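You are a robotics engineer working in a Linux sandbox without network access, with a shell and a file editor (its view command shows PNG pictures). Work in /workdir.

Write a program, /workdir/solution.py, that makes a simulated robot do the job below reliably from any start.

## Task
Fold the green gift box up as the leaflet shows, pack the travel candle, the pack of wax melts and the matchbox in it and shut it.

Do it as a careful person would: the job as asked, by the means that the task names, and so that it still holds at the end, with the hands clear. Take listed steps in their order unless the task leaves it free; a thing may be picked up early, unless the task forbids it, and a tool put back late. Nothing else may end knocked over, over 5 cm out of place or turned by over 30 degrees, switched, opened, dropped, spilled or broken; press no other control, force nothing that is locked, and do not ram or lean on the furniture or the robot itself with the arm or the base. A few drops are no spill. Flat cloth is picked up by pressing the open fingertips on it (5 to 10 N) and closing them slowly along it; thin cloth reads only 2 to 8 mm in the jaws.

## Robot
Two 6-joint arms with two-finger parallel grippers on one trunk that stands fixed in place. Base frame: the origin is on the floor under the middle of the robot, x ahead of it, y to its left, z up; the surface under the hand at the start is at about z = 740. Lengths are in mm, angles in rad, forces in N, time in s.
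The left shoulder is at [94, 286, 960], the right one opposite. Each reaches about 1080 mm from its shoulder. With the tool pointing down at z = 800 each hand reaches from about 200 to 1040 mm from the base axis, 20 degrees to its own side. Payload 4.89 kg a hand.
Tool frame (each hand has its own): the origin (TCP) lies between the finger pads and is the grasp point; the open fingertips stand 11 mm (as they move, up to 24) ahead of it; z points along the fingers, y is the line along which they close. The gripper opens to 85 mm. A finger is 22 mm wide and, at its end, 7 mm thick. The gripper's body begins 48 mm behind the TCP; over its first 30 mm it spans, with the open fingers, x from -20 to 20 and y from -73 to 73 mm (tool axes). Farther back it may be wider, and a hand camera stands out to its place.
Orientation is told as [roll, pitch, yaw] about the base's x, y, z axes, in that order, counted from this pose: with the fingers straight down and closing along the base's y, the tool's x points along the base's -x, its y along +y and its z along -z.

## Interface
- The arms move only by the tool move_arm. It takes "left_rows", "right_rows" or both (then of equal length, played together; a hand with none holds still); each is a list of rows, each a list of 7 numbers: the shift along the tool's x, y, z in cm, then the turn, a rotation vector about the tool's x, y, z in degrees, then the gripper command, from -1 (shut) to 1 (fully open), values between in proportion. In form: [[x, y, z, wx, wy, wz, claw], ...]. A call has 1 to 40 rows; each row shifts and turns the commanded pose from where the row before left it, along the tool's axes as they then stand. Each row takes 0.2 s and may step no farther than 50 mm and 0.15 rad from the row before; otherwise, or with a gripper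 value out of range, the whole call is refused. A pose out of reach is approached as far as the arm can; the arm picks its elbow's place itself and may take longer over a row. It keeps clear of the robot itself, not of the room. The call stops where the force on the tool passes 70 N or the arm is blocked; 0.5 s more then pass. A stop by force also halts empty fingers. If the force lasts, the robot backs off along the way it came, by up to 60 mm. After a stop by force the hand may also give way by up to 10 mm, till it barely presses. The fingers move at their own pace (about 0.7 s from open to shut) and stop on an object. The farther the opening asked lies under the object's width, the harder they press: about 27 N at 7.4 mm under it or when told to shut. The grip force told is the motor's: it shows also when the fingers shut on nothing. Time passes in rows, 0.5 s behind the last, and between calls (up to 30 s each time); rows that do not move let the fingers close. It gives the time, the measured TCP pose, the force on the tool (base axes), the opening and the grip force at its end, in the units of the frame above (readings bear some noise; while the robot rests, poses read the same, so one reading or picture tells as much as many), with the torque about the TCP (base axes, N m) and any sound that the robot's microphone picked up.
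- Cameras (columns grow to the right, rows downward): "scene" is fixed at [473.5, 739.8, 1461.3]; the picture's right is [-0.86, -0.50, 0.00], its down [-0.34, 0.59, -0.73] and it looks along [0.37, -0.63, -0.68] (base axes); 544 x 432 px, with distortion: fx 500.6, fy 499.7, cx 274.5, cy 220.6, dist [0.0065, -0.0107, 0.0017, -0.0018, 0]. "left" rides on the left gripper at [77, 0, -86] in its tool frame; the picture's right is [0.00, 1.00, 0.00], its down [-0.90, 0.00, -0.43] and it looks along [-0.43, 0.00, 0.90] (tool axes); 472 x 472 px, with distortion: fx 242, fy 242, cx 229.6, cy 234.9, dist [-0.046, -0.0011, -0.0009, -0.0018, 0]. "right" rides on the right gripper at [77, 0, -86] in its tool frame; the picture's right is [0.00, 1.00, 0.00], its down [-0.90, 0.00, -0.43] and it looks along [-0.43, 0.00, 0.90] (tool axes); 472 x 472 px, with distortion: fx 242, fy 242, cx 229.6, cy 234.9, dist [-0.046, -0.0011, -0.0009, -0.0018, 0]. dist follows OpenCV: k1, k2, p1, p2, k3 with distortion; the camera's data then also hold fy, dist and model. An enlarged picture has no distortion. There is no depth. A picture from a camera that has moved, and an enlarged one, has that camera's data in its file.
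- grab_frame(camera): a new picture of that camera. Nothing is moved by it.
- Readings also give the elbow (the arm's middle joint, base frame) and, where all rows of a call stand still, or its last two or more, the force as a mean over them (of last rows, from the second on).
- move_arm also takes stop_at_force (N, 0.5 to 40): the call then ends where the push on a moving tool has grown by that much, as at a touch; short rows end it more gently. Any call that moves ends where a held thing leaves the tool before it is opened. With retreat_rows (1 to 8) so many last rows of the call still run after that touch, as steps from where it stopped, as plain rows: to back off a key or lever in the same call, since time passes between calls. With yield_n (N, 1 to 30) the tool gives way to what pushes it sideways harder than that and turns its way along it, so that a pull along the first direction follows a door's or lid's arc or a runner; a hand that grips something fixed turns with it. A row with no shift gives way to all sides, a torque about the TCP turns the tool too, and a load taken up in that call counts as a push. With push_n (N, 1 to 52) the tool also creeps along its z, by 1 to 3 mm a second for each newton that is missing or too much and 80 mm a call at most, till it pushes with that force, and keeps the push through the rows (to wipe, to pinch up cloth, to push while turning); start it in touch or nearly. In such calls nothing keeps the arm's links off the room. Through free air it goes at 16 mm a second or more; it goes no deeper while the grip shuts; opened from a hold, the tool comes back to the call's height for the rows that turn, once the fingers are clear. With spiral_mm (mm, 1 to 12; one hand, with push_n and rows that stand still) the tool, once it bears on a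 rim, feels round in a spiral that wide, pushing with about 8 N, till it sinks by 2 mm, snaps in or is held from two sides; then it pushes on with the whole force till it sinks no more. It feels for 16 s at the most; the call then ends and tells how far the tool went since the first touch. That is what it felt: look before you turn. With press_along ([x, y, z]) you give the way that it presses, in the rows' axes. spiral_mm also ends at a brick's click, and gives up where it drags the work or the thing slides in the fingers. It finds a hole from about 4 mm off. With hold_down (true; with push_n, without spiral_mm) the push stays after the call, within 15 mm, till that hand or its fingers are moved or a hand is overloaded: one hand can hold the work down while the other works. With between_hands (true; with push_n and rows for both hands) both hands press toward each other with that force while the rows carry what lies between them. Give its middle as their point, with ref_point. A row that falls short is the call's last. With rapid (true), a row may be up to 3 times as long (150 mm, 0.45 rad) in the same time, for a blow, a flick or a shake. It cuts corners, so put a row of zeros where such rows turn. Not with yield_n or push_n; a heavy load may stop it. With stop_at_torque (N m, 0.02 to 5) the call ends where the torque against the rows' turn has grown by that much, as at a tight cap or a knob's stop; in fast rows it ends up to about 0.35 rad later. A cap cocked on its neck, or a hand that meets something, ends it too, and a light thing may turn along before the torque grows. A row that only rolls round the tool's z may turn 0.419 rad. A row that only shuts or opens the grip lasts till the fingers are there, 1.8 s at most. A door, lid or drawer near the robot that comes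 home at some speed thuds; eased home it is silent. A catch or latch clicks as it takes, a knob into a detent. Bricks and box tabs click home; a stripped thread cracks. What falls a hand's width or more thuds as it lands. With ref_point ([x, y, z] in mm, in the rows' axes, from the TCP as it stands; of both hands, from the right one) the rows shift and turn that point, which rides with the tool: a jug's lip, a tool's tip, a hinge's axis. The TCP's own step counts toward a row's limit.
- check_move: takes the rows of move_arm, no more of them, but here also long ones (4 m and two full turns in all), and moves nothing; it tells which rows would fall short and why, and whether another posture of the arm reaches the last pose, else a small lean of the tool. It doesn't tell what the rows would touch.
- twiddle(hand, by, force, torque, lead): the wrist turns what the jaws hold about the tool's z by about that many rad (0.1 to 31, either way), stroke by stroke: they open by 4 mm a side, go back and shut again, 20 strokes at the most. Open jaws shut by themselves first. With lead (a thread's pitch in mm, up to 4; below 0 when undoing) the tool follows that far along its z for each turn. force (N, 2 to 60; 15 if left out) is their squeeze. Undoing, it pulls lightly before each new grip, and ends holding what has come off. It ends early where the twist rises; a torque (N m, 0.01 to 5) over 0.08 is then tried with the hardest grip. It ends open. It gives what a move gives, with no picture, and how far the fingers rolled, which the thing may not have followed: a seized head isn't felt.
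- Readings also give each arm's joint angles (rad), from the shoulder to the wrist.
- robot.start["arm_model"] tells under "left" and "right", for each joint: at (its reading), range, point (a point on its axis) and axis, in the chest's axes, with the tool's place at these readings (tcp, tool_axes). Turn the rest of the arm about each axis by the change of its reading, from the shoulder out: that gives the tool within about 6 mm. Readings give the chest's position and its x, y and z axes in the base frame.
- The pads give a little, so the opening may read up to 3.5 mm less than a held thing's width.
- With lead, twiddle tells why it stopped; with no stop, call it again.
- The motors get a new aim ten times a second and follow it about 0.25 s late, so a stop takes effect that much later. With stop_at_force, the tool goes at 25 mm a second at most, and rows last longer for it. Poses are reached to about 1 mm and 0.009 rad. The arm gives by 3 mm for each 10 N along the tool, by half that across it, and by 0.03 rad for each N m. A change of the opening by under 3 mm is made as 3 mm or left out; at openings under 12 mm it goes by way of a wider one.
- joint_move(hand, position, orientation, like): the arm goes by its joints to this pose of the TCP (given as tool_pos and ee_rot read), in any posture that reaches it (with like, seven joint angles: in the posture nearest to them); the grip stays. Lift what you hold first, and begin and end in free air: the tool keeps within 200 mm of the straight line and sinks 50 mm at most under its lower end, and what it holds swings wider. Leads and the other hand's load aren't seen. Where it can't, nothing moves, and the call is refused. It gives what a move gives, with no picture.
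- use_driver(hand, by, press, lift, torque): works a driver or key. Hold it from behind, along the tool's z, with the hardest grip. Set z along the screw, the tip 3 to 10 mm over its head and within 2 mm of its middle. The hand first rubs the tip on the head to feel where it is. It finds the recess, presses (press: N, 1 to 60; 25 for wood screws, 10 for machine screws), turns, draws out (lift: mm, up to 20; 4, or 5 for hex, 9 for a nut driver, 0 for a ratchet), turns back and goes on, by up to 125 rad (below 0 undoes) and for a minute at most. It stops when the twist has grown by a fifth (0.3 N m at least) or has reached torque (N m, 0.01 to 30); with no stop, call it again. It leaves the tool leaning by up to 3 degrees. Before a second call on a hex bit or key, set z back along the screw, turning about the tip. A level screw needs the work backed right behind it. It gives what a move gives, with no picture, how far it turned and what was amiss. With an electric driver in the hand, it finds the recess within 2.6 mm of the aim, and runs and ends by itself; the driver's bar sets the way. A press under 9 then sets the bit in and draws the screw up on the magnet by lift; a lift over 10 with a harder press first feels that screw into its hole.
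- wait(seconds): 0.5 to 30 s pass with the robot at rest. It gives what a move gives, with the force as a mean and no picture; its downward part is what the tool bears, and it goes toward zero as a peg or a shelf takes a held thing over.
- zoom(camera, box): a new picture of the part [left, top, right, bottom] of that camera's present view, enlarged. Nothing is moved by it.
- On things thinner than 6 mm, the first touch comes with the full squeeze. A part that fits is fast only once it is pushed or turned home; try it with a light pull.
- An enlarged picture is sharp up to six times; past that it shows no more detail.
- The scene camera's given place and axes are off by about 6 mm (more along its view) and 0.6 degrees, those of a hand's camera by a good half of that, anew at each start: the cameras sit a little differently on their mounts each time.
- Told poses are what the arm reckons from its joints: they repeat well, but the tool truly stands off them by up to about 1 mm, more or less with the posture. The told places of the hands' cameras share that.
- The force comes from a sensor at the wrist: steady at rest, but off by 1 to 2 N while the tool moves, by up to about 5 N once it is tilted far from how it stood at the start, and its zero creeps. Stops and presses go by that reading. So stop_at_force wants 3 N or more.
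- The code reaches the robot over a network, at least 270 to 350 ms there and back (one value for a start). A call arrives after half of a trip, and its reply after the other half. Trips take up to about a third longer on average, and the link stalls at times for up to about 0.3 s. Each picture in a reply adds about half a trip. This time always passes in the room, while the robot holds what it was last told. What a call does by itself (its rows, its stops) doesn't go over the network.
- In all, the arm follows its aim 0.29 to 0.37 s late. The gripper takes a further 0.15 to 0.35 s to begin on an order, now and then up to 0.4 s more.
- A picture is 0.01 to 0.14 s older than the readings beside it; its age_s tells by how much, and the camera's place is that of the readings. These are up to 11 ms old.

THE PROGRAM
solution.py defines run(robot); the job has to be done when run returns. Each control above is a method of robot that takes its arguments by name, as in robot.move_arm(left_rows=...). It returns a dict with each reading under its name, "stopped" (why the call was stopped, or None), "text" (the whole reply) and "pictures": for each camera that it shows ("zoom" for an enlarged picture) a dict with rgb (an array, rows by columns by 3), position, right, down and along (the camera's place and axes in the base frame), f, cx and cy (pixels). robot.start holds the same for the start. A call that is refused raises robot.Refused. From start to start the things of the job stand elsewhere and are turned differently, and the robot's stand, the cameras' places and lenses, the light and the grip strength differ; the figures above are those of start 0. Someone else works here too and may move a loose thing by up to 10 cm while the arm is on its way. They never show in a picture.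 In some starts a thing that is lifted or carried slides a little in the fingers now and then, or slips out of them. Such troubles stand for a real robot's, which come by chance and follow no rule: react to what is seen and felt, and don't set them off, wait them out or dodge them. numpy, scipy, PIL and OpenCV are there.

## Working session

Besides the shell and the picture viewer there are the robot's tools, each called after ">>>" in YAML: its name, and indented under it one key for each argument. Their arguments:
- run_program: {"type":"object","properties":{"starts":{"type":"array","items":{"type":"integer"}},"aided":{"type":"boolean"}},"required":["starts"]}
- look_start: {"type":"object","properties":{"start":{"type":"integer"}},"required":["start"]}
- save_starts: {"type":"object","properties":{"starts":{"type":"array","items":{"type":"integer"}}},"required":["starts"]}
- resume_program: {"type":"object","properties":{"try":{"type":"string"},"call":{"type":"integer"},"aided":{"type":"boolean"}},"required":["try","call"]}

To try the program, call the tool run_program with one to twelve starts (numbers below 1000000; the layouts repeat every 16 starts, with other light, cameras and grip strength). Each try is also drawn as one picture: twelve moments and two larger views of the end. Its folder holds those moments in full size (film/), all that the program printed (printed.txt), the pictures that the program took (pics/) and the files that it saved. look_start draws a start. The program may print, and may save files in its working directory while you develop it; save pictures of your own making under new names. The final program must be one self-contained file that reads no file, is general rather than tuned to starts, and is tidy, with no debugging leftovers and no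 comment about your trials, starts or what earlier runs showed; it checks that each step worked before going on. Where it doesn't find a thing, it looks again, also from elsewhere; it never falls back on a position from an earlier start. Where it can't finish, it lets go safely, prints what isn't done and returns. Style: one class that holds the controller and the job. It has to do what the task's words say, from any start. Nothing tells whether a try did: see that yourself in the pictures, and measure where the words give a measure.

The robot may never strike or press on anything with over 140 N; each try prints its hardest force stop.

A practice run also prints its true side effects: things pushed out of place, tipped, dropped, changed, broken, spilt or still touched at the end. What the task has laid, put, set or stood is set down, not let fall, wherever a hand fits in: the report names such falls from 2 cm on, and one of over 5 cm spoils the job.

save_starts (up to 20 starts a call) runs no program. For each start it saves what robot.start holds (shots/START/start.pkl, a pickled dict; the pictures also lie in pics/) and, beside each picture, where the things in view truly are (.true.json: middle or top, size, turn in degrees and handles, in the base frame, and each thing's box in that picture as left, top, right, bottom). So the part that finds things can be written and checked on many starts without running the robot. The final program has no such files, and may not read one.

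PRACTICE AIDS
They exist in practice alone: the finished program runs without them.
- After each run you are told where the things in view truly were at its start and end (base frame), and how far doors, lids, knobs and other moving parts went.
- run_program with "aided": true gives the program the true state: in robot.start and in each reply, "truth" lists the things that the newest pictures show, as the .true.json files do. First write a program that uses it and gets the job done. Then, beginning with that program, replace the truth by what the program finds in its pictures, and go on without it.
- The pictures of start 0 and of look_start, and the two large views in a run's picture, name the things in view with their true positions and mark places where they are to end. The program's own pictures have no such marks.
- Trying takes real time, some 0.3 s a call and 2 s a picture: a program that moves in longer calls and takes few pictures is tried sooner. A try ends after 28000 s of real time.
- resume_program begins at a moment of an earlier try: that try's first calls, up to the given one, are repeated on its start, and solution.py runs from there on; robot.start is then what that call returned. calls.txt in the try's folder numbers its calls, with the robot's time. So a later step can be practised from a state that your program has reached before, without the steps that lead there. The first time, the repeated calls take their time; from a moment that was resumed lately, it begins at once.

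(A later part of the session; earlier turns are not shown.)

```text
truly, at the end (base frame, mm): green gift box middle [586.0, -367.0, 741.0], turned -100.0 degrees; travel candle middle [594.0, -415.0, 755.0], turned -150.0 degrees; green gift box inside top [590.0, -368.0, 742.0], turned -100.0 degrees; green gift box left wall top middle [602.0, -280.0, 801.0], turned to 89.4 degrees (shut 90.0, open 0.0); green gift box left outer wall middle [602.0, -278.0, 771.0], turned to 89.6 degrees (shut 90.0, open 0.0); green gift box left front ear middle [572.0, -275.0, 770.0], turned to 89.7 degrees (shut 90.0, open 0.0); green gift box left lid wing middle [600.0, -286.0, 777.0], turned to 91.4 degrees (shut 90.0, open 0.0); green gift box left inner wall middle [601.0, -282.0, 772.0], turned to 90.9 degrees (shut 90.0, open 0.0); green gift box left back ear middle [631.0, -286.0, 769.0], turned to 89.8 degrees (shut 90.0, open 0.0); green gift box lid middle [586.0, -367.0, 799.0], turned to 91.1 degrees (shut 90.0, open 0.0); green gift box front wall middle [533.0, -357.0, 771.0], turned to 89.3 degrees (shut 90.0, open 0.0); green gift box tuck flap middle [535.0, -358.0, 770.0], turned to 88.5 degrees (shut 90.0, open 0.0); green gift box back wall middle [638.0, -377.0, 771.0], turned to 91.1 degrees (shut 90.0, open 0.0); green gift box right wall top middle [570.0, -454.0, 801.0], turned to 87.6 degrees (shut 90.0, open 0.0); green gift box right lid wing middle [570.0, -448.0, 777.0], turned to 90.4 degrees (shut 90.0, open 0.0); green gift box right inner wall middle [570.0, -452.0, 772.0], turned to 92.4 degrees (shut 90.0, open 0.0)
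truly, parts that move: green gift box right front ear turns from 90 (shut) to 0 (open) degrees: -0 at the start, -4.7 to 158 on the way, 89.5 at the end; green gift box front wall turns from 90 (shut) to 0 (open) degrees: 0 at the start, -15.9 to 141.9 on the way, 89.3 at the end; green gift box right outer wall turns from 90 (shut) to 0 (open) degrees: -0 at the start, -0.5 to 90.6 on the way, 89.6 at the end; green gift box right wall top turns from 90 (shut) to 0 (open) degrees: 0 at the start, 0 to 102.7 on the way, 87.6 at the end; green gift box right inner wall turns from 90 (shut) to 0 (open) degrees: 0 at the start, 0 to 94.8 on the way, 92.4 at the end; green gift box left front ear turns from 90 (shut) to 0 (open) degrees: -0 at the start, -1.3 to 153.6 on the way, 89.7 at the end; green gift box left inner wall turns from 90 (shut) to 0 (open) degrees: 0 at the start, 0 to 94.6 on the way, 90.9 at the end; green gift box right back ear turns from 90 (shut) to 0 (open) degrees: 0 at the start, 0 to 161.2 on the way, 89.5 at the end
The pack of wax melts has slipped from the right hand.
The box is folded, packed and shut.

start 766: the program ran to its end; ended at 1003 s after 348 calls; force stops 0; side effects: none; picture: runs/089_start766/film.png
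truly, at the start (base frame, mm): green gift box middle [760.0, -353.0, 741.0], turned -86.0 degrees; travel candle middle [986.0, -86.0, 753.0], turned -27.0 degrees; green gift box inside top [764.0, -353.0, 742.0], turned -86.0 degrees; pack of wax melts middle [638.0, -646.0, 749.0], turned -127.0 degrees; matchbox middle [565.0, -361.0, 748.0], turned 120.0 degrees; green gift box left inner wall middle [747.0, -168.0, 741.0], turned to 0.0 degrees (shut 90.0, open 0.0); green gift box left front ear middle [670.0, -247.0, 741.0], turned to -0.0 degrees (shut 90.0, open 0.0); green gift box left wall top middle [749.0, -200.0, 741.0], turned to 0.0 degrees (shut 90.0, open 0.0); green gift box left outer wall middle [751.0, -232.0, 741.0], turned to -0.0 degrees (shut 90.0, open 0.0); green gift box right front ear middle [686.0, -470.0, 741.0], turned to -0.0 degrees (shut 90.0, open 0.0); green gift box left back ear middle [833.0, -236.0, 741.0], turned to 0.0 degrees (shut 90.0, open 0.0)
truly, at the end (base frame, mm): green gift box middle [566.0, -397.0, 741.0], turned -100.0 degrees; travel candle middle [570.0, -445.0, 755.0], turned -79.0 degrees; matchbox middle [551.0, -389.0, 750.0], turned 172.0 degrees; green gift box left wall top middle [581.0, -310.0, 801.0], turned to 89.1 degrees (shut 90.0, open 0.0); green gift box left outer wall middle [581.0, -307.0, 771.0], turned to 89.6 degrees (shut 90.0, open 0.0); green gift box left lid wing middle [579.0, -316.0, 777.0], turned to 91.2 degrees (shut 90.0, open 0.0); green gift box left inner wall middle [580.0, -312.0, 772.0], turned to 91.2 degrees (shut 90.0, open 0.0); green gift box left front ear middle [551.0, -305.0, 770.0], turned to 89.6 degrees (shut 90.0, open 0.0); green gift box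 lid middle [566.0, -397.0, 799.0], turned to 91.0 degrees (shut 90.0, open 0.0); green gift box front wall middle [513.0, -388.0, 771.0], turned to 89.3 degrees (shut 90.0, open 0.0); green gift box tuck flap middle [515.0, -388.0, 770.0], turned to 88.6 degrees (shut 90.0, open 0.0); green gift box back wall middle [618.0, -406.0, 771.0], turned to 91.1 degrees (shut 90.0, open 0.0); green gift box right wall top middle [551.0, -485.0, 801.0], turned to 88.8 degrees (shut 90.0, open 0.0); green gift box right lid wing middle [552.0, -478.0, 777.0], turned to 91.6 degrees (shut 90.0, open 0.0); green gift box right inner wall middle [551.0, -482.0, 772.0], turned to 91.3 degrees (shut 90.0, open 0.0); green gift box right front ear middle [521.0, -479.0, 770.0], turned to 89.5 degrees (shut 90.0, open 0.0)
truly, parts that move: green gift box left inner wall turns from 90 (shut) to 0 (open) degrees: 0 at the start, 0 to 95.9 on the way, 91.2 at the end; green gift box left front ear turns from 90 (shut) to 0 (open) degrees: -0 at the start, -1.3 to 155.6 on the way, 89.6 at the end; green gift box left wall top turns from 90 (shut) to 0 (open) degrees: 0 at the start, 0 to 97.3 on the way, 89.1 at the end; green gift box left outer wall turns from 90 (shut) to 0 (open) degrees: -0 at the start, -0 to 90.5 on the way, 89.6 at the end; green gift box right front ear turns from 90 (shut) to 0 (open) degrees: -0 at the start, -3.9 to 154.9 on the way, 89.5 at the end; green gift box left back ear turns from 90 (shut) to 0 (open) degrees: 0 at the start, 0 to 159.2 on the way, 89.7 at the end; green gift box left lid wing turns from 90 (shut) to 0 (open) degrees: 0 at the start, 0 to 154.3 on the way, 91.2 at the end; green gift box front wall turns from 90 (shut) to 0 (open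) degrees: 0 at the start, -16.6 to 141.1 on the way, 89.3 at the end
The box is folded, packed and shut.

start 767: the program ran to its end; ended at 1030 s after 360 calls; force stops 0; side effects: none; picture: runs/089_start767/film.png
truly, at the start (base frame, mm): green gift box middle [755.0, 193.0, 741.0], turned -33.0 degrees; travel candle middle [685.0, 551.0, 753.0], turned 175.0 degrees; green gift box inside top [758.0, 196.0, 742.0], turned -33.0 degrees; pack of wax melts middle [877.0, -54.0, 749.0], turned -110.0 degrees; matchbox middle [779.0, -209.0, 748.0], turned -56.0 degrees; green gift box front wall middle [711.0, 123.0, 741.0], turned to 0.0 degrees (shut 90.0, open 0.0); green gift box right front ear middle [805.0, 64.0, 741.0], turned to -0.0 degrees (shut 90.0, open 0.0); green gift box left inner wall middle [600.0, 293.0, 741.0], turned to -0.0 degrees (shut 90.0, open 0.0); green gift box left wall top middle [626.0, 276.0, 741.0], turned to -0.0 degrees (shut 90.0, open 0.0); green gift box left back ear middle [706.0, 322.0, 741.0], turned to 0.0 degrees (shut 90.0, open 0.0); green gift box left lid wing middle [757.0, 390.0, 741.0], turned to 0.0 degrees (shut 90.0, open 0.0); green gift box left outer wall middle [654.0, 258.0, 741.0], turned to -0.0 degrees (shut 90.0, open 0.0); green gift box left front ear middle [617.0, 184.0, 741.0], turned to -0.0 degrees (shut 90.0, open 0.0); green gift box right outer wall middle [857.0, 128.0, 741.0], turned to -0.0 degrees (shut 90.0, open 0.0); green gift box right wall top middle [884.0, 110.0, 741.0], turned to 0.0 degrees (shut 90.0, open 0.0); green gift box right inner wall middle [911.0, 93.0, 741.0], turned to 0.0 degrees (shut 90.0, open 0.0)
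truly, at the end (base frame, mm): green gift box middle [700.0, 197.0, 741.0], turned -90.0 degrees; travel candle middle [713.0, 150.0, 755.0], turned 110.0 degrees; green gift box inside top [704.0, 197.0, 742.0], turned -90.0 degrees; pack of wax melts middle [708.0, 247.0, 751.0], turned -2.0 degrees; green gift box right wall top middle [699.0, 108.0, 801.0], turned to 89.6 degrees (shut 90.0, open 0.0); green gift box right front ear middle [669.0, 108.0, 770.0], turned to 89.6 degrees (shut 90.0, open 0.0); green gift box right outer wall middle [699.0, 106.0, 771.0], turned to 89.6 degrees (shut 90.0, open 0.0); green gift box right lid wing middle [699.0, 115.0, 777.0], turned to 91.6 degrees (shut 90.0, open 0.0); green gift box right inner wall middle [699.0, 110.0, 772.0], turned to 90.7 degrees (shut 90.0, open 0.0); green gift box lid middle [700.0, 197.0, 799.0], turned to 91.0 degrees (shut 90.0, open 0.0); green gift box front wall middle [646.0, 197.0, 771.0], turned to 89.3 degrees (shut 90.0, open 0.0); green gift box tuck flap middle [648.0, 197.0, 770.0], turned to 88.6 degrees (shut 90.0, open 0.0); green gift box back wall middle [753.0, 196.0, 771.0], turned to 91.1 degrees (shut 90.0, open 0.0); pillar candle middle [1160.0, 600.0, 800.0], turned 180.0 degrees; green gift box left wall top middle [701.0, 286.0, 801.0], turned to 89.3 degrees (shut 90.0, open 0.0); green gift box left back ear middle [730.0, 285.0, 769.0], turned to 89.5 degrees (shut 90.0, open 0.0)
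truly, parts that move: green gift box front wall turns from 90 (shut) to 0 (open) degrees: 0 at the start, -16.3 to 141.9 on the way, 89.3 at the end; green gift box right front ear turns from 90 (shut) to 0 (open) degrees: -0 at the start, -1.3 to 155.2 on the way, 89.6 at the end; green gift box left inner wall turns from 90 (shut) to 0 (open) degrees: -0 at the start, -0 to 95.5 on the way, 90.8 at the end; green gift box left wall top turns from 90 (shut) to 0 (open) degrees: -0 at the start, -0 to 102.7 on the way, 89.3 at the end; green gift box left back ear turns from 90 (shut) to 0 (open) degrees: 0 at the start, -0.1 to 161 on the way, 89.5 at the end; green gift box left lid wing turns from 90 (shut) to 0 (open) degrees: 0 at the start, 0 to 155.5 on the way, 91.6 at the end; green gift box left outer wall turns from 90 (shut) to 0 (open) degrees: -0 at the start, -0.8 to 90.4 on the way, 89.6 at the end; green gift box left front ear turns from 90 (shut) to 0 (open) degrees: -0 at the start, -4.7 to 156.8 on the way, 89.5 at the end
The box is folded, packed and shut.

start 768: the program ran to its end; ended at 946 s after 326 calls; force stops 0; side effects: none; picture: runs/089_start768/film.png
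truly, at the start (base frame, mm): green gift box middle [723.0, 197.0, 741.0], turned -80.0 degrees; travel candle middle [932.0, 410.0, 753.0], turned -36.0 degrees; green gift box inside top [727.0, 198.0, 742.0], turned -80.0 degrees; pack of wax melts middle [807.0, -87.0, 749.0], turned -152.0 degrees; matchbox middle [899.0, -40.0, 748.0], turned -161.0 degrees; green gift box right front ear middle [661.0, 73.0, 741.0], turned to -0.0 degrees (shut 90.0, open 0.0); green gift box left inner wall middle [692.0, 379.0, 741.0], turned to 0.0 degrees (shut 90.0, open 0.0); green gift box left wall top middle [697.0, 348.0, 741.0], turned to 0.0 degrees (shut 90.0, open 0.0); green gift box left front ear middle [624.0, 293.0, 741.0], turned to -0.0 degrees (shut 90.0, open 0.0); green gift box right inner wall middle [754.0, 14.0, 741.0], turned to 0.0 degrees (shut 90.0, open 0.0); green gift box left outer wall middle [703.0, 316.0, 741.0], turned to -0.0 degrees (shut 90.0, open 0.0); green gift box right wall top middle [749.0, 46.0, 741.0], turned to 0.0 degrees (shut 90.0, open 0.0); green gift box right outer wall middle [743.0, 78.0, 741.0], turned to -0.0 degrees (shut 90.0, open 0.0); green gift box left back ear middle [785.0, 321.0, 741.0], turned to 0.0 degrees (shut 90.0, open 0.0); green gift box front wall middle [641.0, 183.0, 741.0], turned to 0.0 degrees (shut 90.0, open 0.0); green gift box left lid wing middle [870.0, 329.0, 741.0], turned to 0.0 degrees (shut 90.0, open 0.0)
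truly, at the end (base frame, mm): green gift box middle [698.0, 190.0, 741.0], turned -90.0 degrees; travel candle middle [713.0, 145.0, 755.0], turned -33.0 degrees; green gift box inside top [702.0, 190.0, 742.0], turned -90.0 degrees; pack of wax melts middle [704.0, 240.0, 751.0], turned -180.0 degrees; matchbox middle [683.0, 191.0, 750.0], turned 180.0 degrees; green gift box right wall top middle [697.0, 102.0, 801.0], turned to 88.4 degrees (shut 90.0, open 0.0); green gift box right front ear middle [667.0, 102.0, 770.0], turned to 89.9 degrees (shut 90.0, open 0.0); green gift box right outer wall middle [697.0, 99.0, 771.0], turned to 89.6 degrees (shut 90.0, open 0.0); green gift box right lid wing middle [697.0, 109.0, 777.0], turned to 92.2 degrees (shut 90.0, open 0.0); green gift box right inner wall middle [697.0, 104.0, 772.0], turned to 92.0 degrees (shut 90.0, open 0.0); green gift box right back ear middle [727.0, 102.0, 769.0], turned to 90.0 degrees (shut 90.0, open 0.0); green gift box lid middle [698.0, 190.0, 799.0], turned to 91.0 degrees (shut 90.0, open 0.0); green gift box front wall middle [644.0, 191.0, 771.0], turned to 89.3 degrees (shut 90.0, open 0.0); green gift box tuck flap middle [646.0, 191.0, 770.0], turned to 88.6 degrees (shut 90.0, open 0.0); green gift box back wall middle [751.0, 190.0, 771.0], turned to 91.1 degrees (shut 90.0, open 0.0); green gift box left wall top middle [698.0, 279.0, 801.0], turned to 88.9 degrees (shut 90.0, open 0.0)
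truly, parts that move: green gift box right front ear turns from 90 (shut) to 0 (open) degrees: -0 at the start, -4.7 to 155 on the way, 89.9 at the end; green gift box left inner wall turns from 90 (shut) to 0 (open) degrees: 0 at the start, 0 to 105.3 on the way, 91.2 at the end; green gift box left wall top turns from 90 (shut) to 0 (open) degrees: 0 at the start, 0 to 96.7 on the way, 88.9 at the end; green gift box left front ear turns from 90 (shut) to 0 (open) degrees: -0 at the start, -1.3 to 154.4 on the way, 89.5 at the end; green gift box right inner wall turns from 90 (shut) to 0 (open) degrees: 0 at the start, 0 to 106.4 on the way, 92 at the end; green gift box left outer wall turns from 90 (shut) to 0 (open) degrees: -0 at the start, -1.4 to 90.6 on the way, 89.6 at the end; green gift box right wall top turns from 90 (shut) to 0 (open) degrees: 0 at the start, 0 to 102.5 on the way, 88.4 at the end; green gift box right outer wall turns from 90 (shut) to 0 (open) degrees: -0 at the start, -0.5 to 90.6 on the way, 89.6 at the end
The box is folded, packed and shut.

start 769: the program ran to its end; ended at 991 s after 340 calls; force stops 0; side effects: none; picture: runs/089_start769/film.png
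truly, at the start (base frame, mm): green gift box middle [770.0, 216.0, 741.0], turned -126.0 degrees; travel candle middle [971.0, 507.0, 753.0], turned -139.0 degrees; green gift box inside top [773.0, 214.0, 742.0], turned -126.0 degrees; pack of wax melts middle [872.0, 20.0, 751.0], turned 9.0 degrees; matchbox middle [940.0, -135.0, 748.0], turned -56.0 degrees; green gift box right inner wall middle [661.0, 67.0, 741.0], turned to -0.0 degrees (shut 90.0, open 0.0); green gift box left front ear middle [770.0, 355.0, 741.0], turned to -0.0 degrees (shut 90.0, open 0.0); green gift box right wall top middle [680.0, 92.0, 741.0], turned to -0.0 degrees (shut 90.0, open 0.0); green gift box front wall middle [703.0, 265.0, 741.0], turned to 0.0 degrees (shut 90.0, open 0.0); green gift box right outer wall middle [699.0, 119.0, 741.0], turned to 0.0 degrees (shut 90.0, open 0.0); green gift box left wall top middle [860.0, 340.0, 741.0], turned to -0.0 degrees (shut 90.0, open 0.0); green gift box left outer wall middle [841.0, 314.0, 741.0], turned to -0.0 degrees (shut 90.0, open 0.0); green gift box right back ear middle [770.0, 78.0, 741.0], turned to 0.0 degrees (shut 90.0, open 0.0); green gift box left inner wall middle [879.0, 366.0, 741.0], turned to -0.0 degrees (shut 90.0, open 0.0); green gift box right front ear middle [638.0, 174.0, 741.0], turned to 0.0 degrees (shut 90.0, open 0.0); green gift box right lid wing middle [843.0, 33.0, 741.0], turned to -0.0 degrees (shut 90.0, open 0.0)
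truly, at the end (base frame, mm): green gift box middle [696.0, 217.0, 741.0], turned -90.0 degrees; travel candle middle [713.0, 171.0, 755.0], turned -140.0 degrees; green gift box inside top [700.0, 217.0, 742.0], turned -90.0 degrees; pack of wax melts middle [703.0, 269.0, 751.0], turned -3.0 degrees; green gift box right wall top middle [696.0, 128.0, 801.0], turned to 89.1 degrees (shut 90.0, open 0.0); green gift box right front ear middle [665.0, 129.0, 770.0], turned to 89.9 degrees (shut 90.0, open 0.0); green gift box right outer wall middle [695.0, 126.0, 771.0], turned to 89.6 degrees (shut 90.0, open 0.0); green gift box right lid wing middle [695.0, 135.0, 777.0], turned to 90.6 degrees (shut 90.0, open 0.0); green gift box right inner wall middle [696.0, 131.0, 772.0], turned to 91.2 degrees (shut 90.0, open 0.0); green gift box right back ear middle [725.0, 129.0, 769.0], turned to 90.0 degrees (shut 90.0, open 0.0); green gift box lid middle [696.0, 217.0, 799.0], turned to 91.1 degrees (shut 90.0, open 0.0); green gift box front wall middle [642.0, 217.0, 771.0], turned to 89.3 degrees (shut 90.0, open 0.0); green gift box tuck flap middle [644.0, 217.0, 770.0], turned to 88.5 degrees (shut 90.0, open 0.0); green gift box back wall middle [749.0, 217.0, 771.0], turned to 91.0 degrees (shut 90.0, open 0.0); green gift box left wall top middle [696.0, 306.0, 801.0], turned to 89.0 degrees (shut 90.0, open 0.0); pillar candle middle [1160.0, 650.0, 800.0], turned 180.0 degrees
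truly, parts that move: green gift box right inner wall turns from 90 (shut) to 0 (open) degrees: -0 at the start, -0 to 106.6 on the way, 91.2 at the end; green gift box left front ear turns from 90 (shut) to 0 (open) degrees: -0 at the start, -1.3 to 154.4 on the way, 89.5 at the end; green gift box right wall top turns from 90 (shut) to 0 (open) degrees: -0 at the start, -0 to 102.4 on the way, 89.1 at the end; green gift box front wall turns from 90 (shut) to 0 (open) degrees: 0 at the start, -17.5 to 141.2 on the way, 89.3 at the end; green gift box right outer wall turns from 90 (shut) to 0 (open) degrees: 0 at the start, 0 to 90.5 on the way, 89.6 at the end; green gift box left wall top turns from 90 (shut) to 0 (open) degrees: -0 at the start, -0 to 96.4 on the way, 89 at the end; green gift box left outer wall turns from 90 (shut) to 0 (open) degrees: -0 at the start, -0.2 to 90.6 on the way, 89.6 at the end; green gift box right back ear turns from 90 (shut) to 0 (open) degrees: 0 at the start, -1 to 162.5 on the way, 90 at the end
The box is folded, packed and shut.

start 770: the program ran to its end; ended at 963 s after 333 calls; force stops 0; side effects: none; picture: runs/089_start770/film.png
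truly, at the start (base frame, mm): green gift box middle [767.0, 232.0, 741.0], turned -102.0 degrees; travel candle middle [928.0, 431.0, 753.0], turned 119.0 degrees; green gift box inside top [771.0, 231.0, 742.0], turned -102.0 degrees; pack of wax melts middle [805.0, -198.0, 749.0], turned -20.0 degrees; matchbox middle [907.0, -194.0, 748.0], turned 156.0 degrees; green gift box right inner wall middle [729.0, 51.0, 741.0], turned to 0.0 degrees (shut 90.0, open 0.0); green gift box left front ear middle [711.0, 358.0, 741.0], turned to -0.0 degrees (shut 90.0, open 0.0); green gift box right wall top middle [736.0, 82.0, 741.0], turned to 0.0 degrees (shut 90.0, open 0.0); green gift box front wall middle [686.0, 249.0, 741.0], turned to 0.0 degrees (shut 90.0, open 0.0); green gift box right front ear middle [664.0, 139.0, 741.0], turned to -0.0 degrees (shut 90.0, open 0.0); green gift box right outer wall middle [742.0, 113.0, 741.0], turned to -0.0 degrees (shut 90.0, open 0.0); green gift box left wall top middle [799.0, 382.0, 741.0], turned to 0.0 degrees (shut 90.0, open 0.0); green gift box left outer wall middle [792.0, 350.0, 741.0], turned to -0.0 degrees (shut 90.0, open 0.0); green gift box left inner wall middle [806.0, 413.0, 741.0], turned to 0.0 degrees (shut 90.0, open 0.0); green gift box right back ear middle [824.0, 105.0, 741.0], turned to 0.0 degrees (shut 90.0, open 0.0); green gift box left back ear middle [871.0, 324.0, 741.0], turned to 0.0 degrees (shut 90.0, open 0.0)
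truly, at the end (base frame, mm): green gift box middle [745.0, 140.0, 741.0], turned -92.0 degrees; travel candle middle [757.0, 94.0, 755.0], turned 109.0 degrees; green gift box inside top [749.0, 140.0, 742.0], turned -92.0 degrees; green gift box right wall top middle [742.0, 51.0, 801.0], turned to 90.4 degrees (shut 90.0, open 0.0); green gift box right front ear middle [712.0, 53.0, 770.0], turned to 89.8 degrees (shut 90.0, open 0.0); green gift box right outer wall middle [742.0, 49.0, 771.0], turned to 89.6 degrees (shut 90.0, open 0.0); green gift box right lid wing middle [742.0, 58.0, 777.0], turned to 91.9 degrees (shut 90.0, open 0.0); green gift box right inner wall middle [742.0, 54.0, 771.0], turned to 89.9 degrees (shut 90.0, open 0.0); green gift box right back ear middle [772.0, 51.0, 769.0], turned to 89.9 degrees (shut 90.0, open 0.0); green gift box lid middle [745.0, 140.0, 799.0], turned to 90.9 degrees (shut 90.0, open 0.0); green gift box front wall middle [691.0, 142.0, 771.0], turned to 89.3 degrees (shut 90.0, open 0.0); green gift box tuck flap middle [693.0, 142.0, 770.0], turned to 88.7 degrees (shut 90.0, open 0.0); green gift box back wall middle [798.0, 138.0, 771.0], turned to 91.1 degrees (shut 90.0, open 0.0); green gift box left wall top middle [748.0, 229.0, 801.0], turned to 89.3 degrees (shut 90.0, open 0.0); green gift box left back ear middle [777.0, 228.0, 769.0], turned to 89.5 degrees (shut 90.0, open 0.0); green gift box left outer wall middle [748.0, 231.0, 771.0], turned to 89.6 degrees (shut 90.0, open 0.0)
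truly, parts that move: green gift box right inner wall turns from 90 (shut) to 0 (open) degrees: 0 at the start, 0 to 95.8 on the way, 89.9 at the end; green gift box left front ear turns from 90 (shut) to 0 (open) degrees: -0 at the start, -4 to 155.7 on the way, 89.5 at the end; green gift box right wall top turns from 90 (shut) to 0 (open) degrees: 0 at the start, 0 to 99.3 on the way, 90.4 at the end; green gift box front wall turns from 90 (shut) to 0 (open) degrees: 0 at the start, -16.2 to 141.2 on the way, 89.3 at the end; green gift box right front ear turns from 90 (shut) to 0 (open) degrees: -0 at the start, -1.3 to 154.7 on the way, 89.8 at the end; green gift box right outer wall turns from 90 (shut) to 0 (open) degrees: -0 at the start, -0.5 to 90.5 on the way, 89.6 at the end; green gift box left wall top turns from 90 (shut) to 0 (open) degrees: 0 at the start, 0 to 102.4 on the way, 89.3 at the end; green gift box left outer wall turns from 90 (shut) to 0 (open) degrees: -0 at the start, -0 to 90.5 on the way, 89.6 at the end
The box is folded, packed and shut.

start 771: the program ran to its end; ended at 1080 s after 375 calls; force stops 0; side effects: none; picture: runs/089_start771/film.png
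truly, at the start (base frame, mm): green gift box middle [780.0, 157.0, 741.0], turned 42.0 degrees; travel candle middle [991.0, 484.0, 753.0], turned -35.0 degrees; green gift box inside top [777.0, 160.0, 742.0], turned 42.0 degrees; pack of wax melts middle [1047.0, -182.0, 749.0], turned 122.0 degrees; matchbox middle [910.0, -184.0, 748.0], turned 138.0 degrees; green gift box tuck flap middle [617.0, 340.0, 741.0], turned to -0.0 degrees (shut 90.0, open 0.0); green gift box lid middle [670.0, 281.0, 741.0], turned to -0.0 degrees (shut 90.0, open 0.0); green gift box right lid wing middle [747.0, 351.0, 741.0], turned to 0.0 degrees (shut 90.0, open 0.0); green gift box left lid wing middle [590.0, 212.0, 741.0], turned to -0.0 degrees (shut 90.0, open 0.0); green gift box back wall middle [724.0, 219.0, 741.0], turned to -0.0 degrees (shut 90.0, open 0.0); green gift box right back ear middle [809.0, 292.0, 741.0], turned to 0.0 degrees (shut 90.0, open 0.0); green gift box left back ear middle [642.0, 144.0, 741.0], turned to 0.0 degrees (shut 90.0, open 0.0); green gift box right outer wall middle [870.0, 237.0, 741.0], turned to -0.0 degrees (shut 90.0, open 0.0); green gift box left outer wall middle [689.0, 76.0, 741.0], turned to -0.0 degrees (shut 90.0, open 0.0); green gift box right wall top middle [894.0, 258.0, 741.0], turned to 0.0 degrees (shut 90.0, open 0.0); green gift box left wall top middle [665.0, 55.0, 741.0], turned to -0.0 degrees (shut 90.0, open 0.0)
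truly, at the end (base frame, mm): green gift box middle [744.0, 164.0, 741.0], turned -90.0 degrees; travel candle middle [757.0, 118.0, 755.0], turned -41.0 degrees; green gift box inside top [748.0, 164.0, 742.0], turned -90.0 degrees; matchbox middle [730.0, 170.0, 750.0], turned -179.0 degrees; green gift box right wall top middle [744.0, 76.0, 801.0], turned to 88.5 degrees (shut 90.0, open 0.0); green gift box right front ear middle [714.0, 76.0, 770.0], turned to 89.7 degrees (shut 90.0, open 0.0); green gift box right outer wall middle [744.0, 73.0, 771.0], turned to 89.6 degrees (shut 90.0, open 0.0); green gift box right lid wing middle [744.0, 82.0, 777.0], turned to 90.9 degrees (shut 90.0, open 0.0); green gift box right inner wall middle [744.0, 78.0, 772.0], turned to 91.8 degrees (shut 90.0, open 0.0); green gift box right back ear middle [774.0, 76.0, 769.0], turned to 89.7 degrees (shut 90.0, open 0.0); green gift box lid middle [744.0, 164.0, 799.0], turned to 91.1 degrees (shut 90.0, open 0.0); green gift box front wall middle [690.0, 164.0, 771.0], turned to 89.4 degrees (shut 90.0, open 0.0); green gift box tuck flap middle [692.0, 164.0, 770.0], turned to 88.5 degrees (shut 90.0, open 0.0); green gift box left wall top middle [744.0, 253.0, 801.0], turned to 87.6 degrees (shut 90.0, open 0.0); green gift box left back ear middle [774.0, 253.0, 769.0], turned to 89.5 degrees (shut 90.0, open 0.0); green gift box left outer wall middle [744.0, 255.0, 771.0], turned to 89.6 degrees (shut 90.0, open 0.0)
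truly, parts that move: green gift box tuck flap turns from 90 (shut) to 0 (open) degrees: -0 at the start, -0.1 to 114 on the way, 88.5 at the end; green gift box lid turns from 90 (shut) to 0 (open) degrees: -0 at the start, -16 to 91.1 on the way, 91.1 at the end; green gift box right lid wing turns from 90 (shut) to 0 (open) degrees: 0 at the start, 0 to 153.6 on the way, 90.9 at the end; green gift box left lid wing turns from 90 (shut) to 0 (open) degrees: -0 at the start, -0 to 154.5 on the way, 90.8 at the end; green gift box back wall turns from 90 (shut) to 0 (open) degrees: -0 at the start, -1.8 to 137.5 on the way, 91 at the end; green gift box right back ear turns from 90 (shut) to 0 (open) degrees: 0 at the start, 0 to 161.1 on the way, 89.7 at the end; green gift box left back ear turns from 90 (shut) to 0 (open) degrees: 0 at the start, -0.1 to 161.6 on the way, 89.5 at the end; green gift box right outer wall turns from 90 (shut) to 0 (open) degrees: -0 at the start, -0.6 to 90.5 on the way, 89.6 at the end
The matchbox has slipped from the right hand.
The box is folded, packed and shut.
```

```bash
cd /workdir && cat endsheet.py | head -40; python3 endsheet.py 089; ls runs/089_start770 runs/089_start770/film | head -40
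```

```text
import sys,glob,os
from PIL import Image, ImageDraw
run=sys.argv[1]
dirs=sorted(glob.glob(f'runs/{run}_start*'))
S=250
im=Image.new('RGB',(S*6,S*((len(dirs)+1)//2)))
for i,d in enumerate(dirs):
    z=sorted(glob.glob(d+'/pics/*_zoom.png'),key=lambda p:int(os.path.basename(p).split('_')[0]))
    for k,idx in enumerate((-8,-6,-2)):
        p=Image.open(z[idx]).convert('RGB').resize((S,S))
        p=p.point(lambda v:int(255*(v/255)**0.7))
        ImageDraw.Draw(p).text((3,3),d.split('start')[1]+' '+os.path.basename(z[idx])[:3],fill=(255,255,0))
        im.paste(p,(S*(3*(i%2)+k),S*(i//2)))
im.save('/tmp/a.png')
runs/089_start770:
calls.txt
film
film.png
pics
printed.txt
solution.py

runs/089_start770/film:
00_0s.png
01_36s.png
02_61s.png
03_107s.png
04_134s.png
05_227s.png
06_298s.png
07_429s.png
08_535s.png
09_736s.png
10_867s.png
11_963s.png
```

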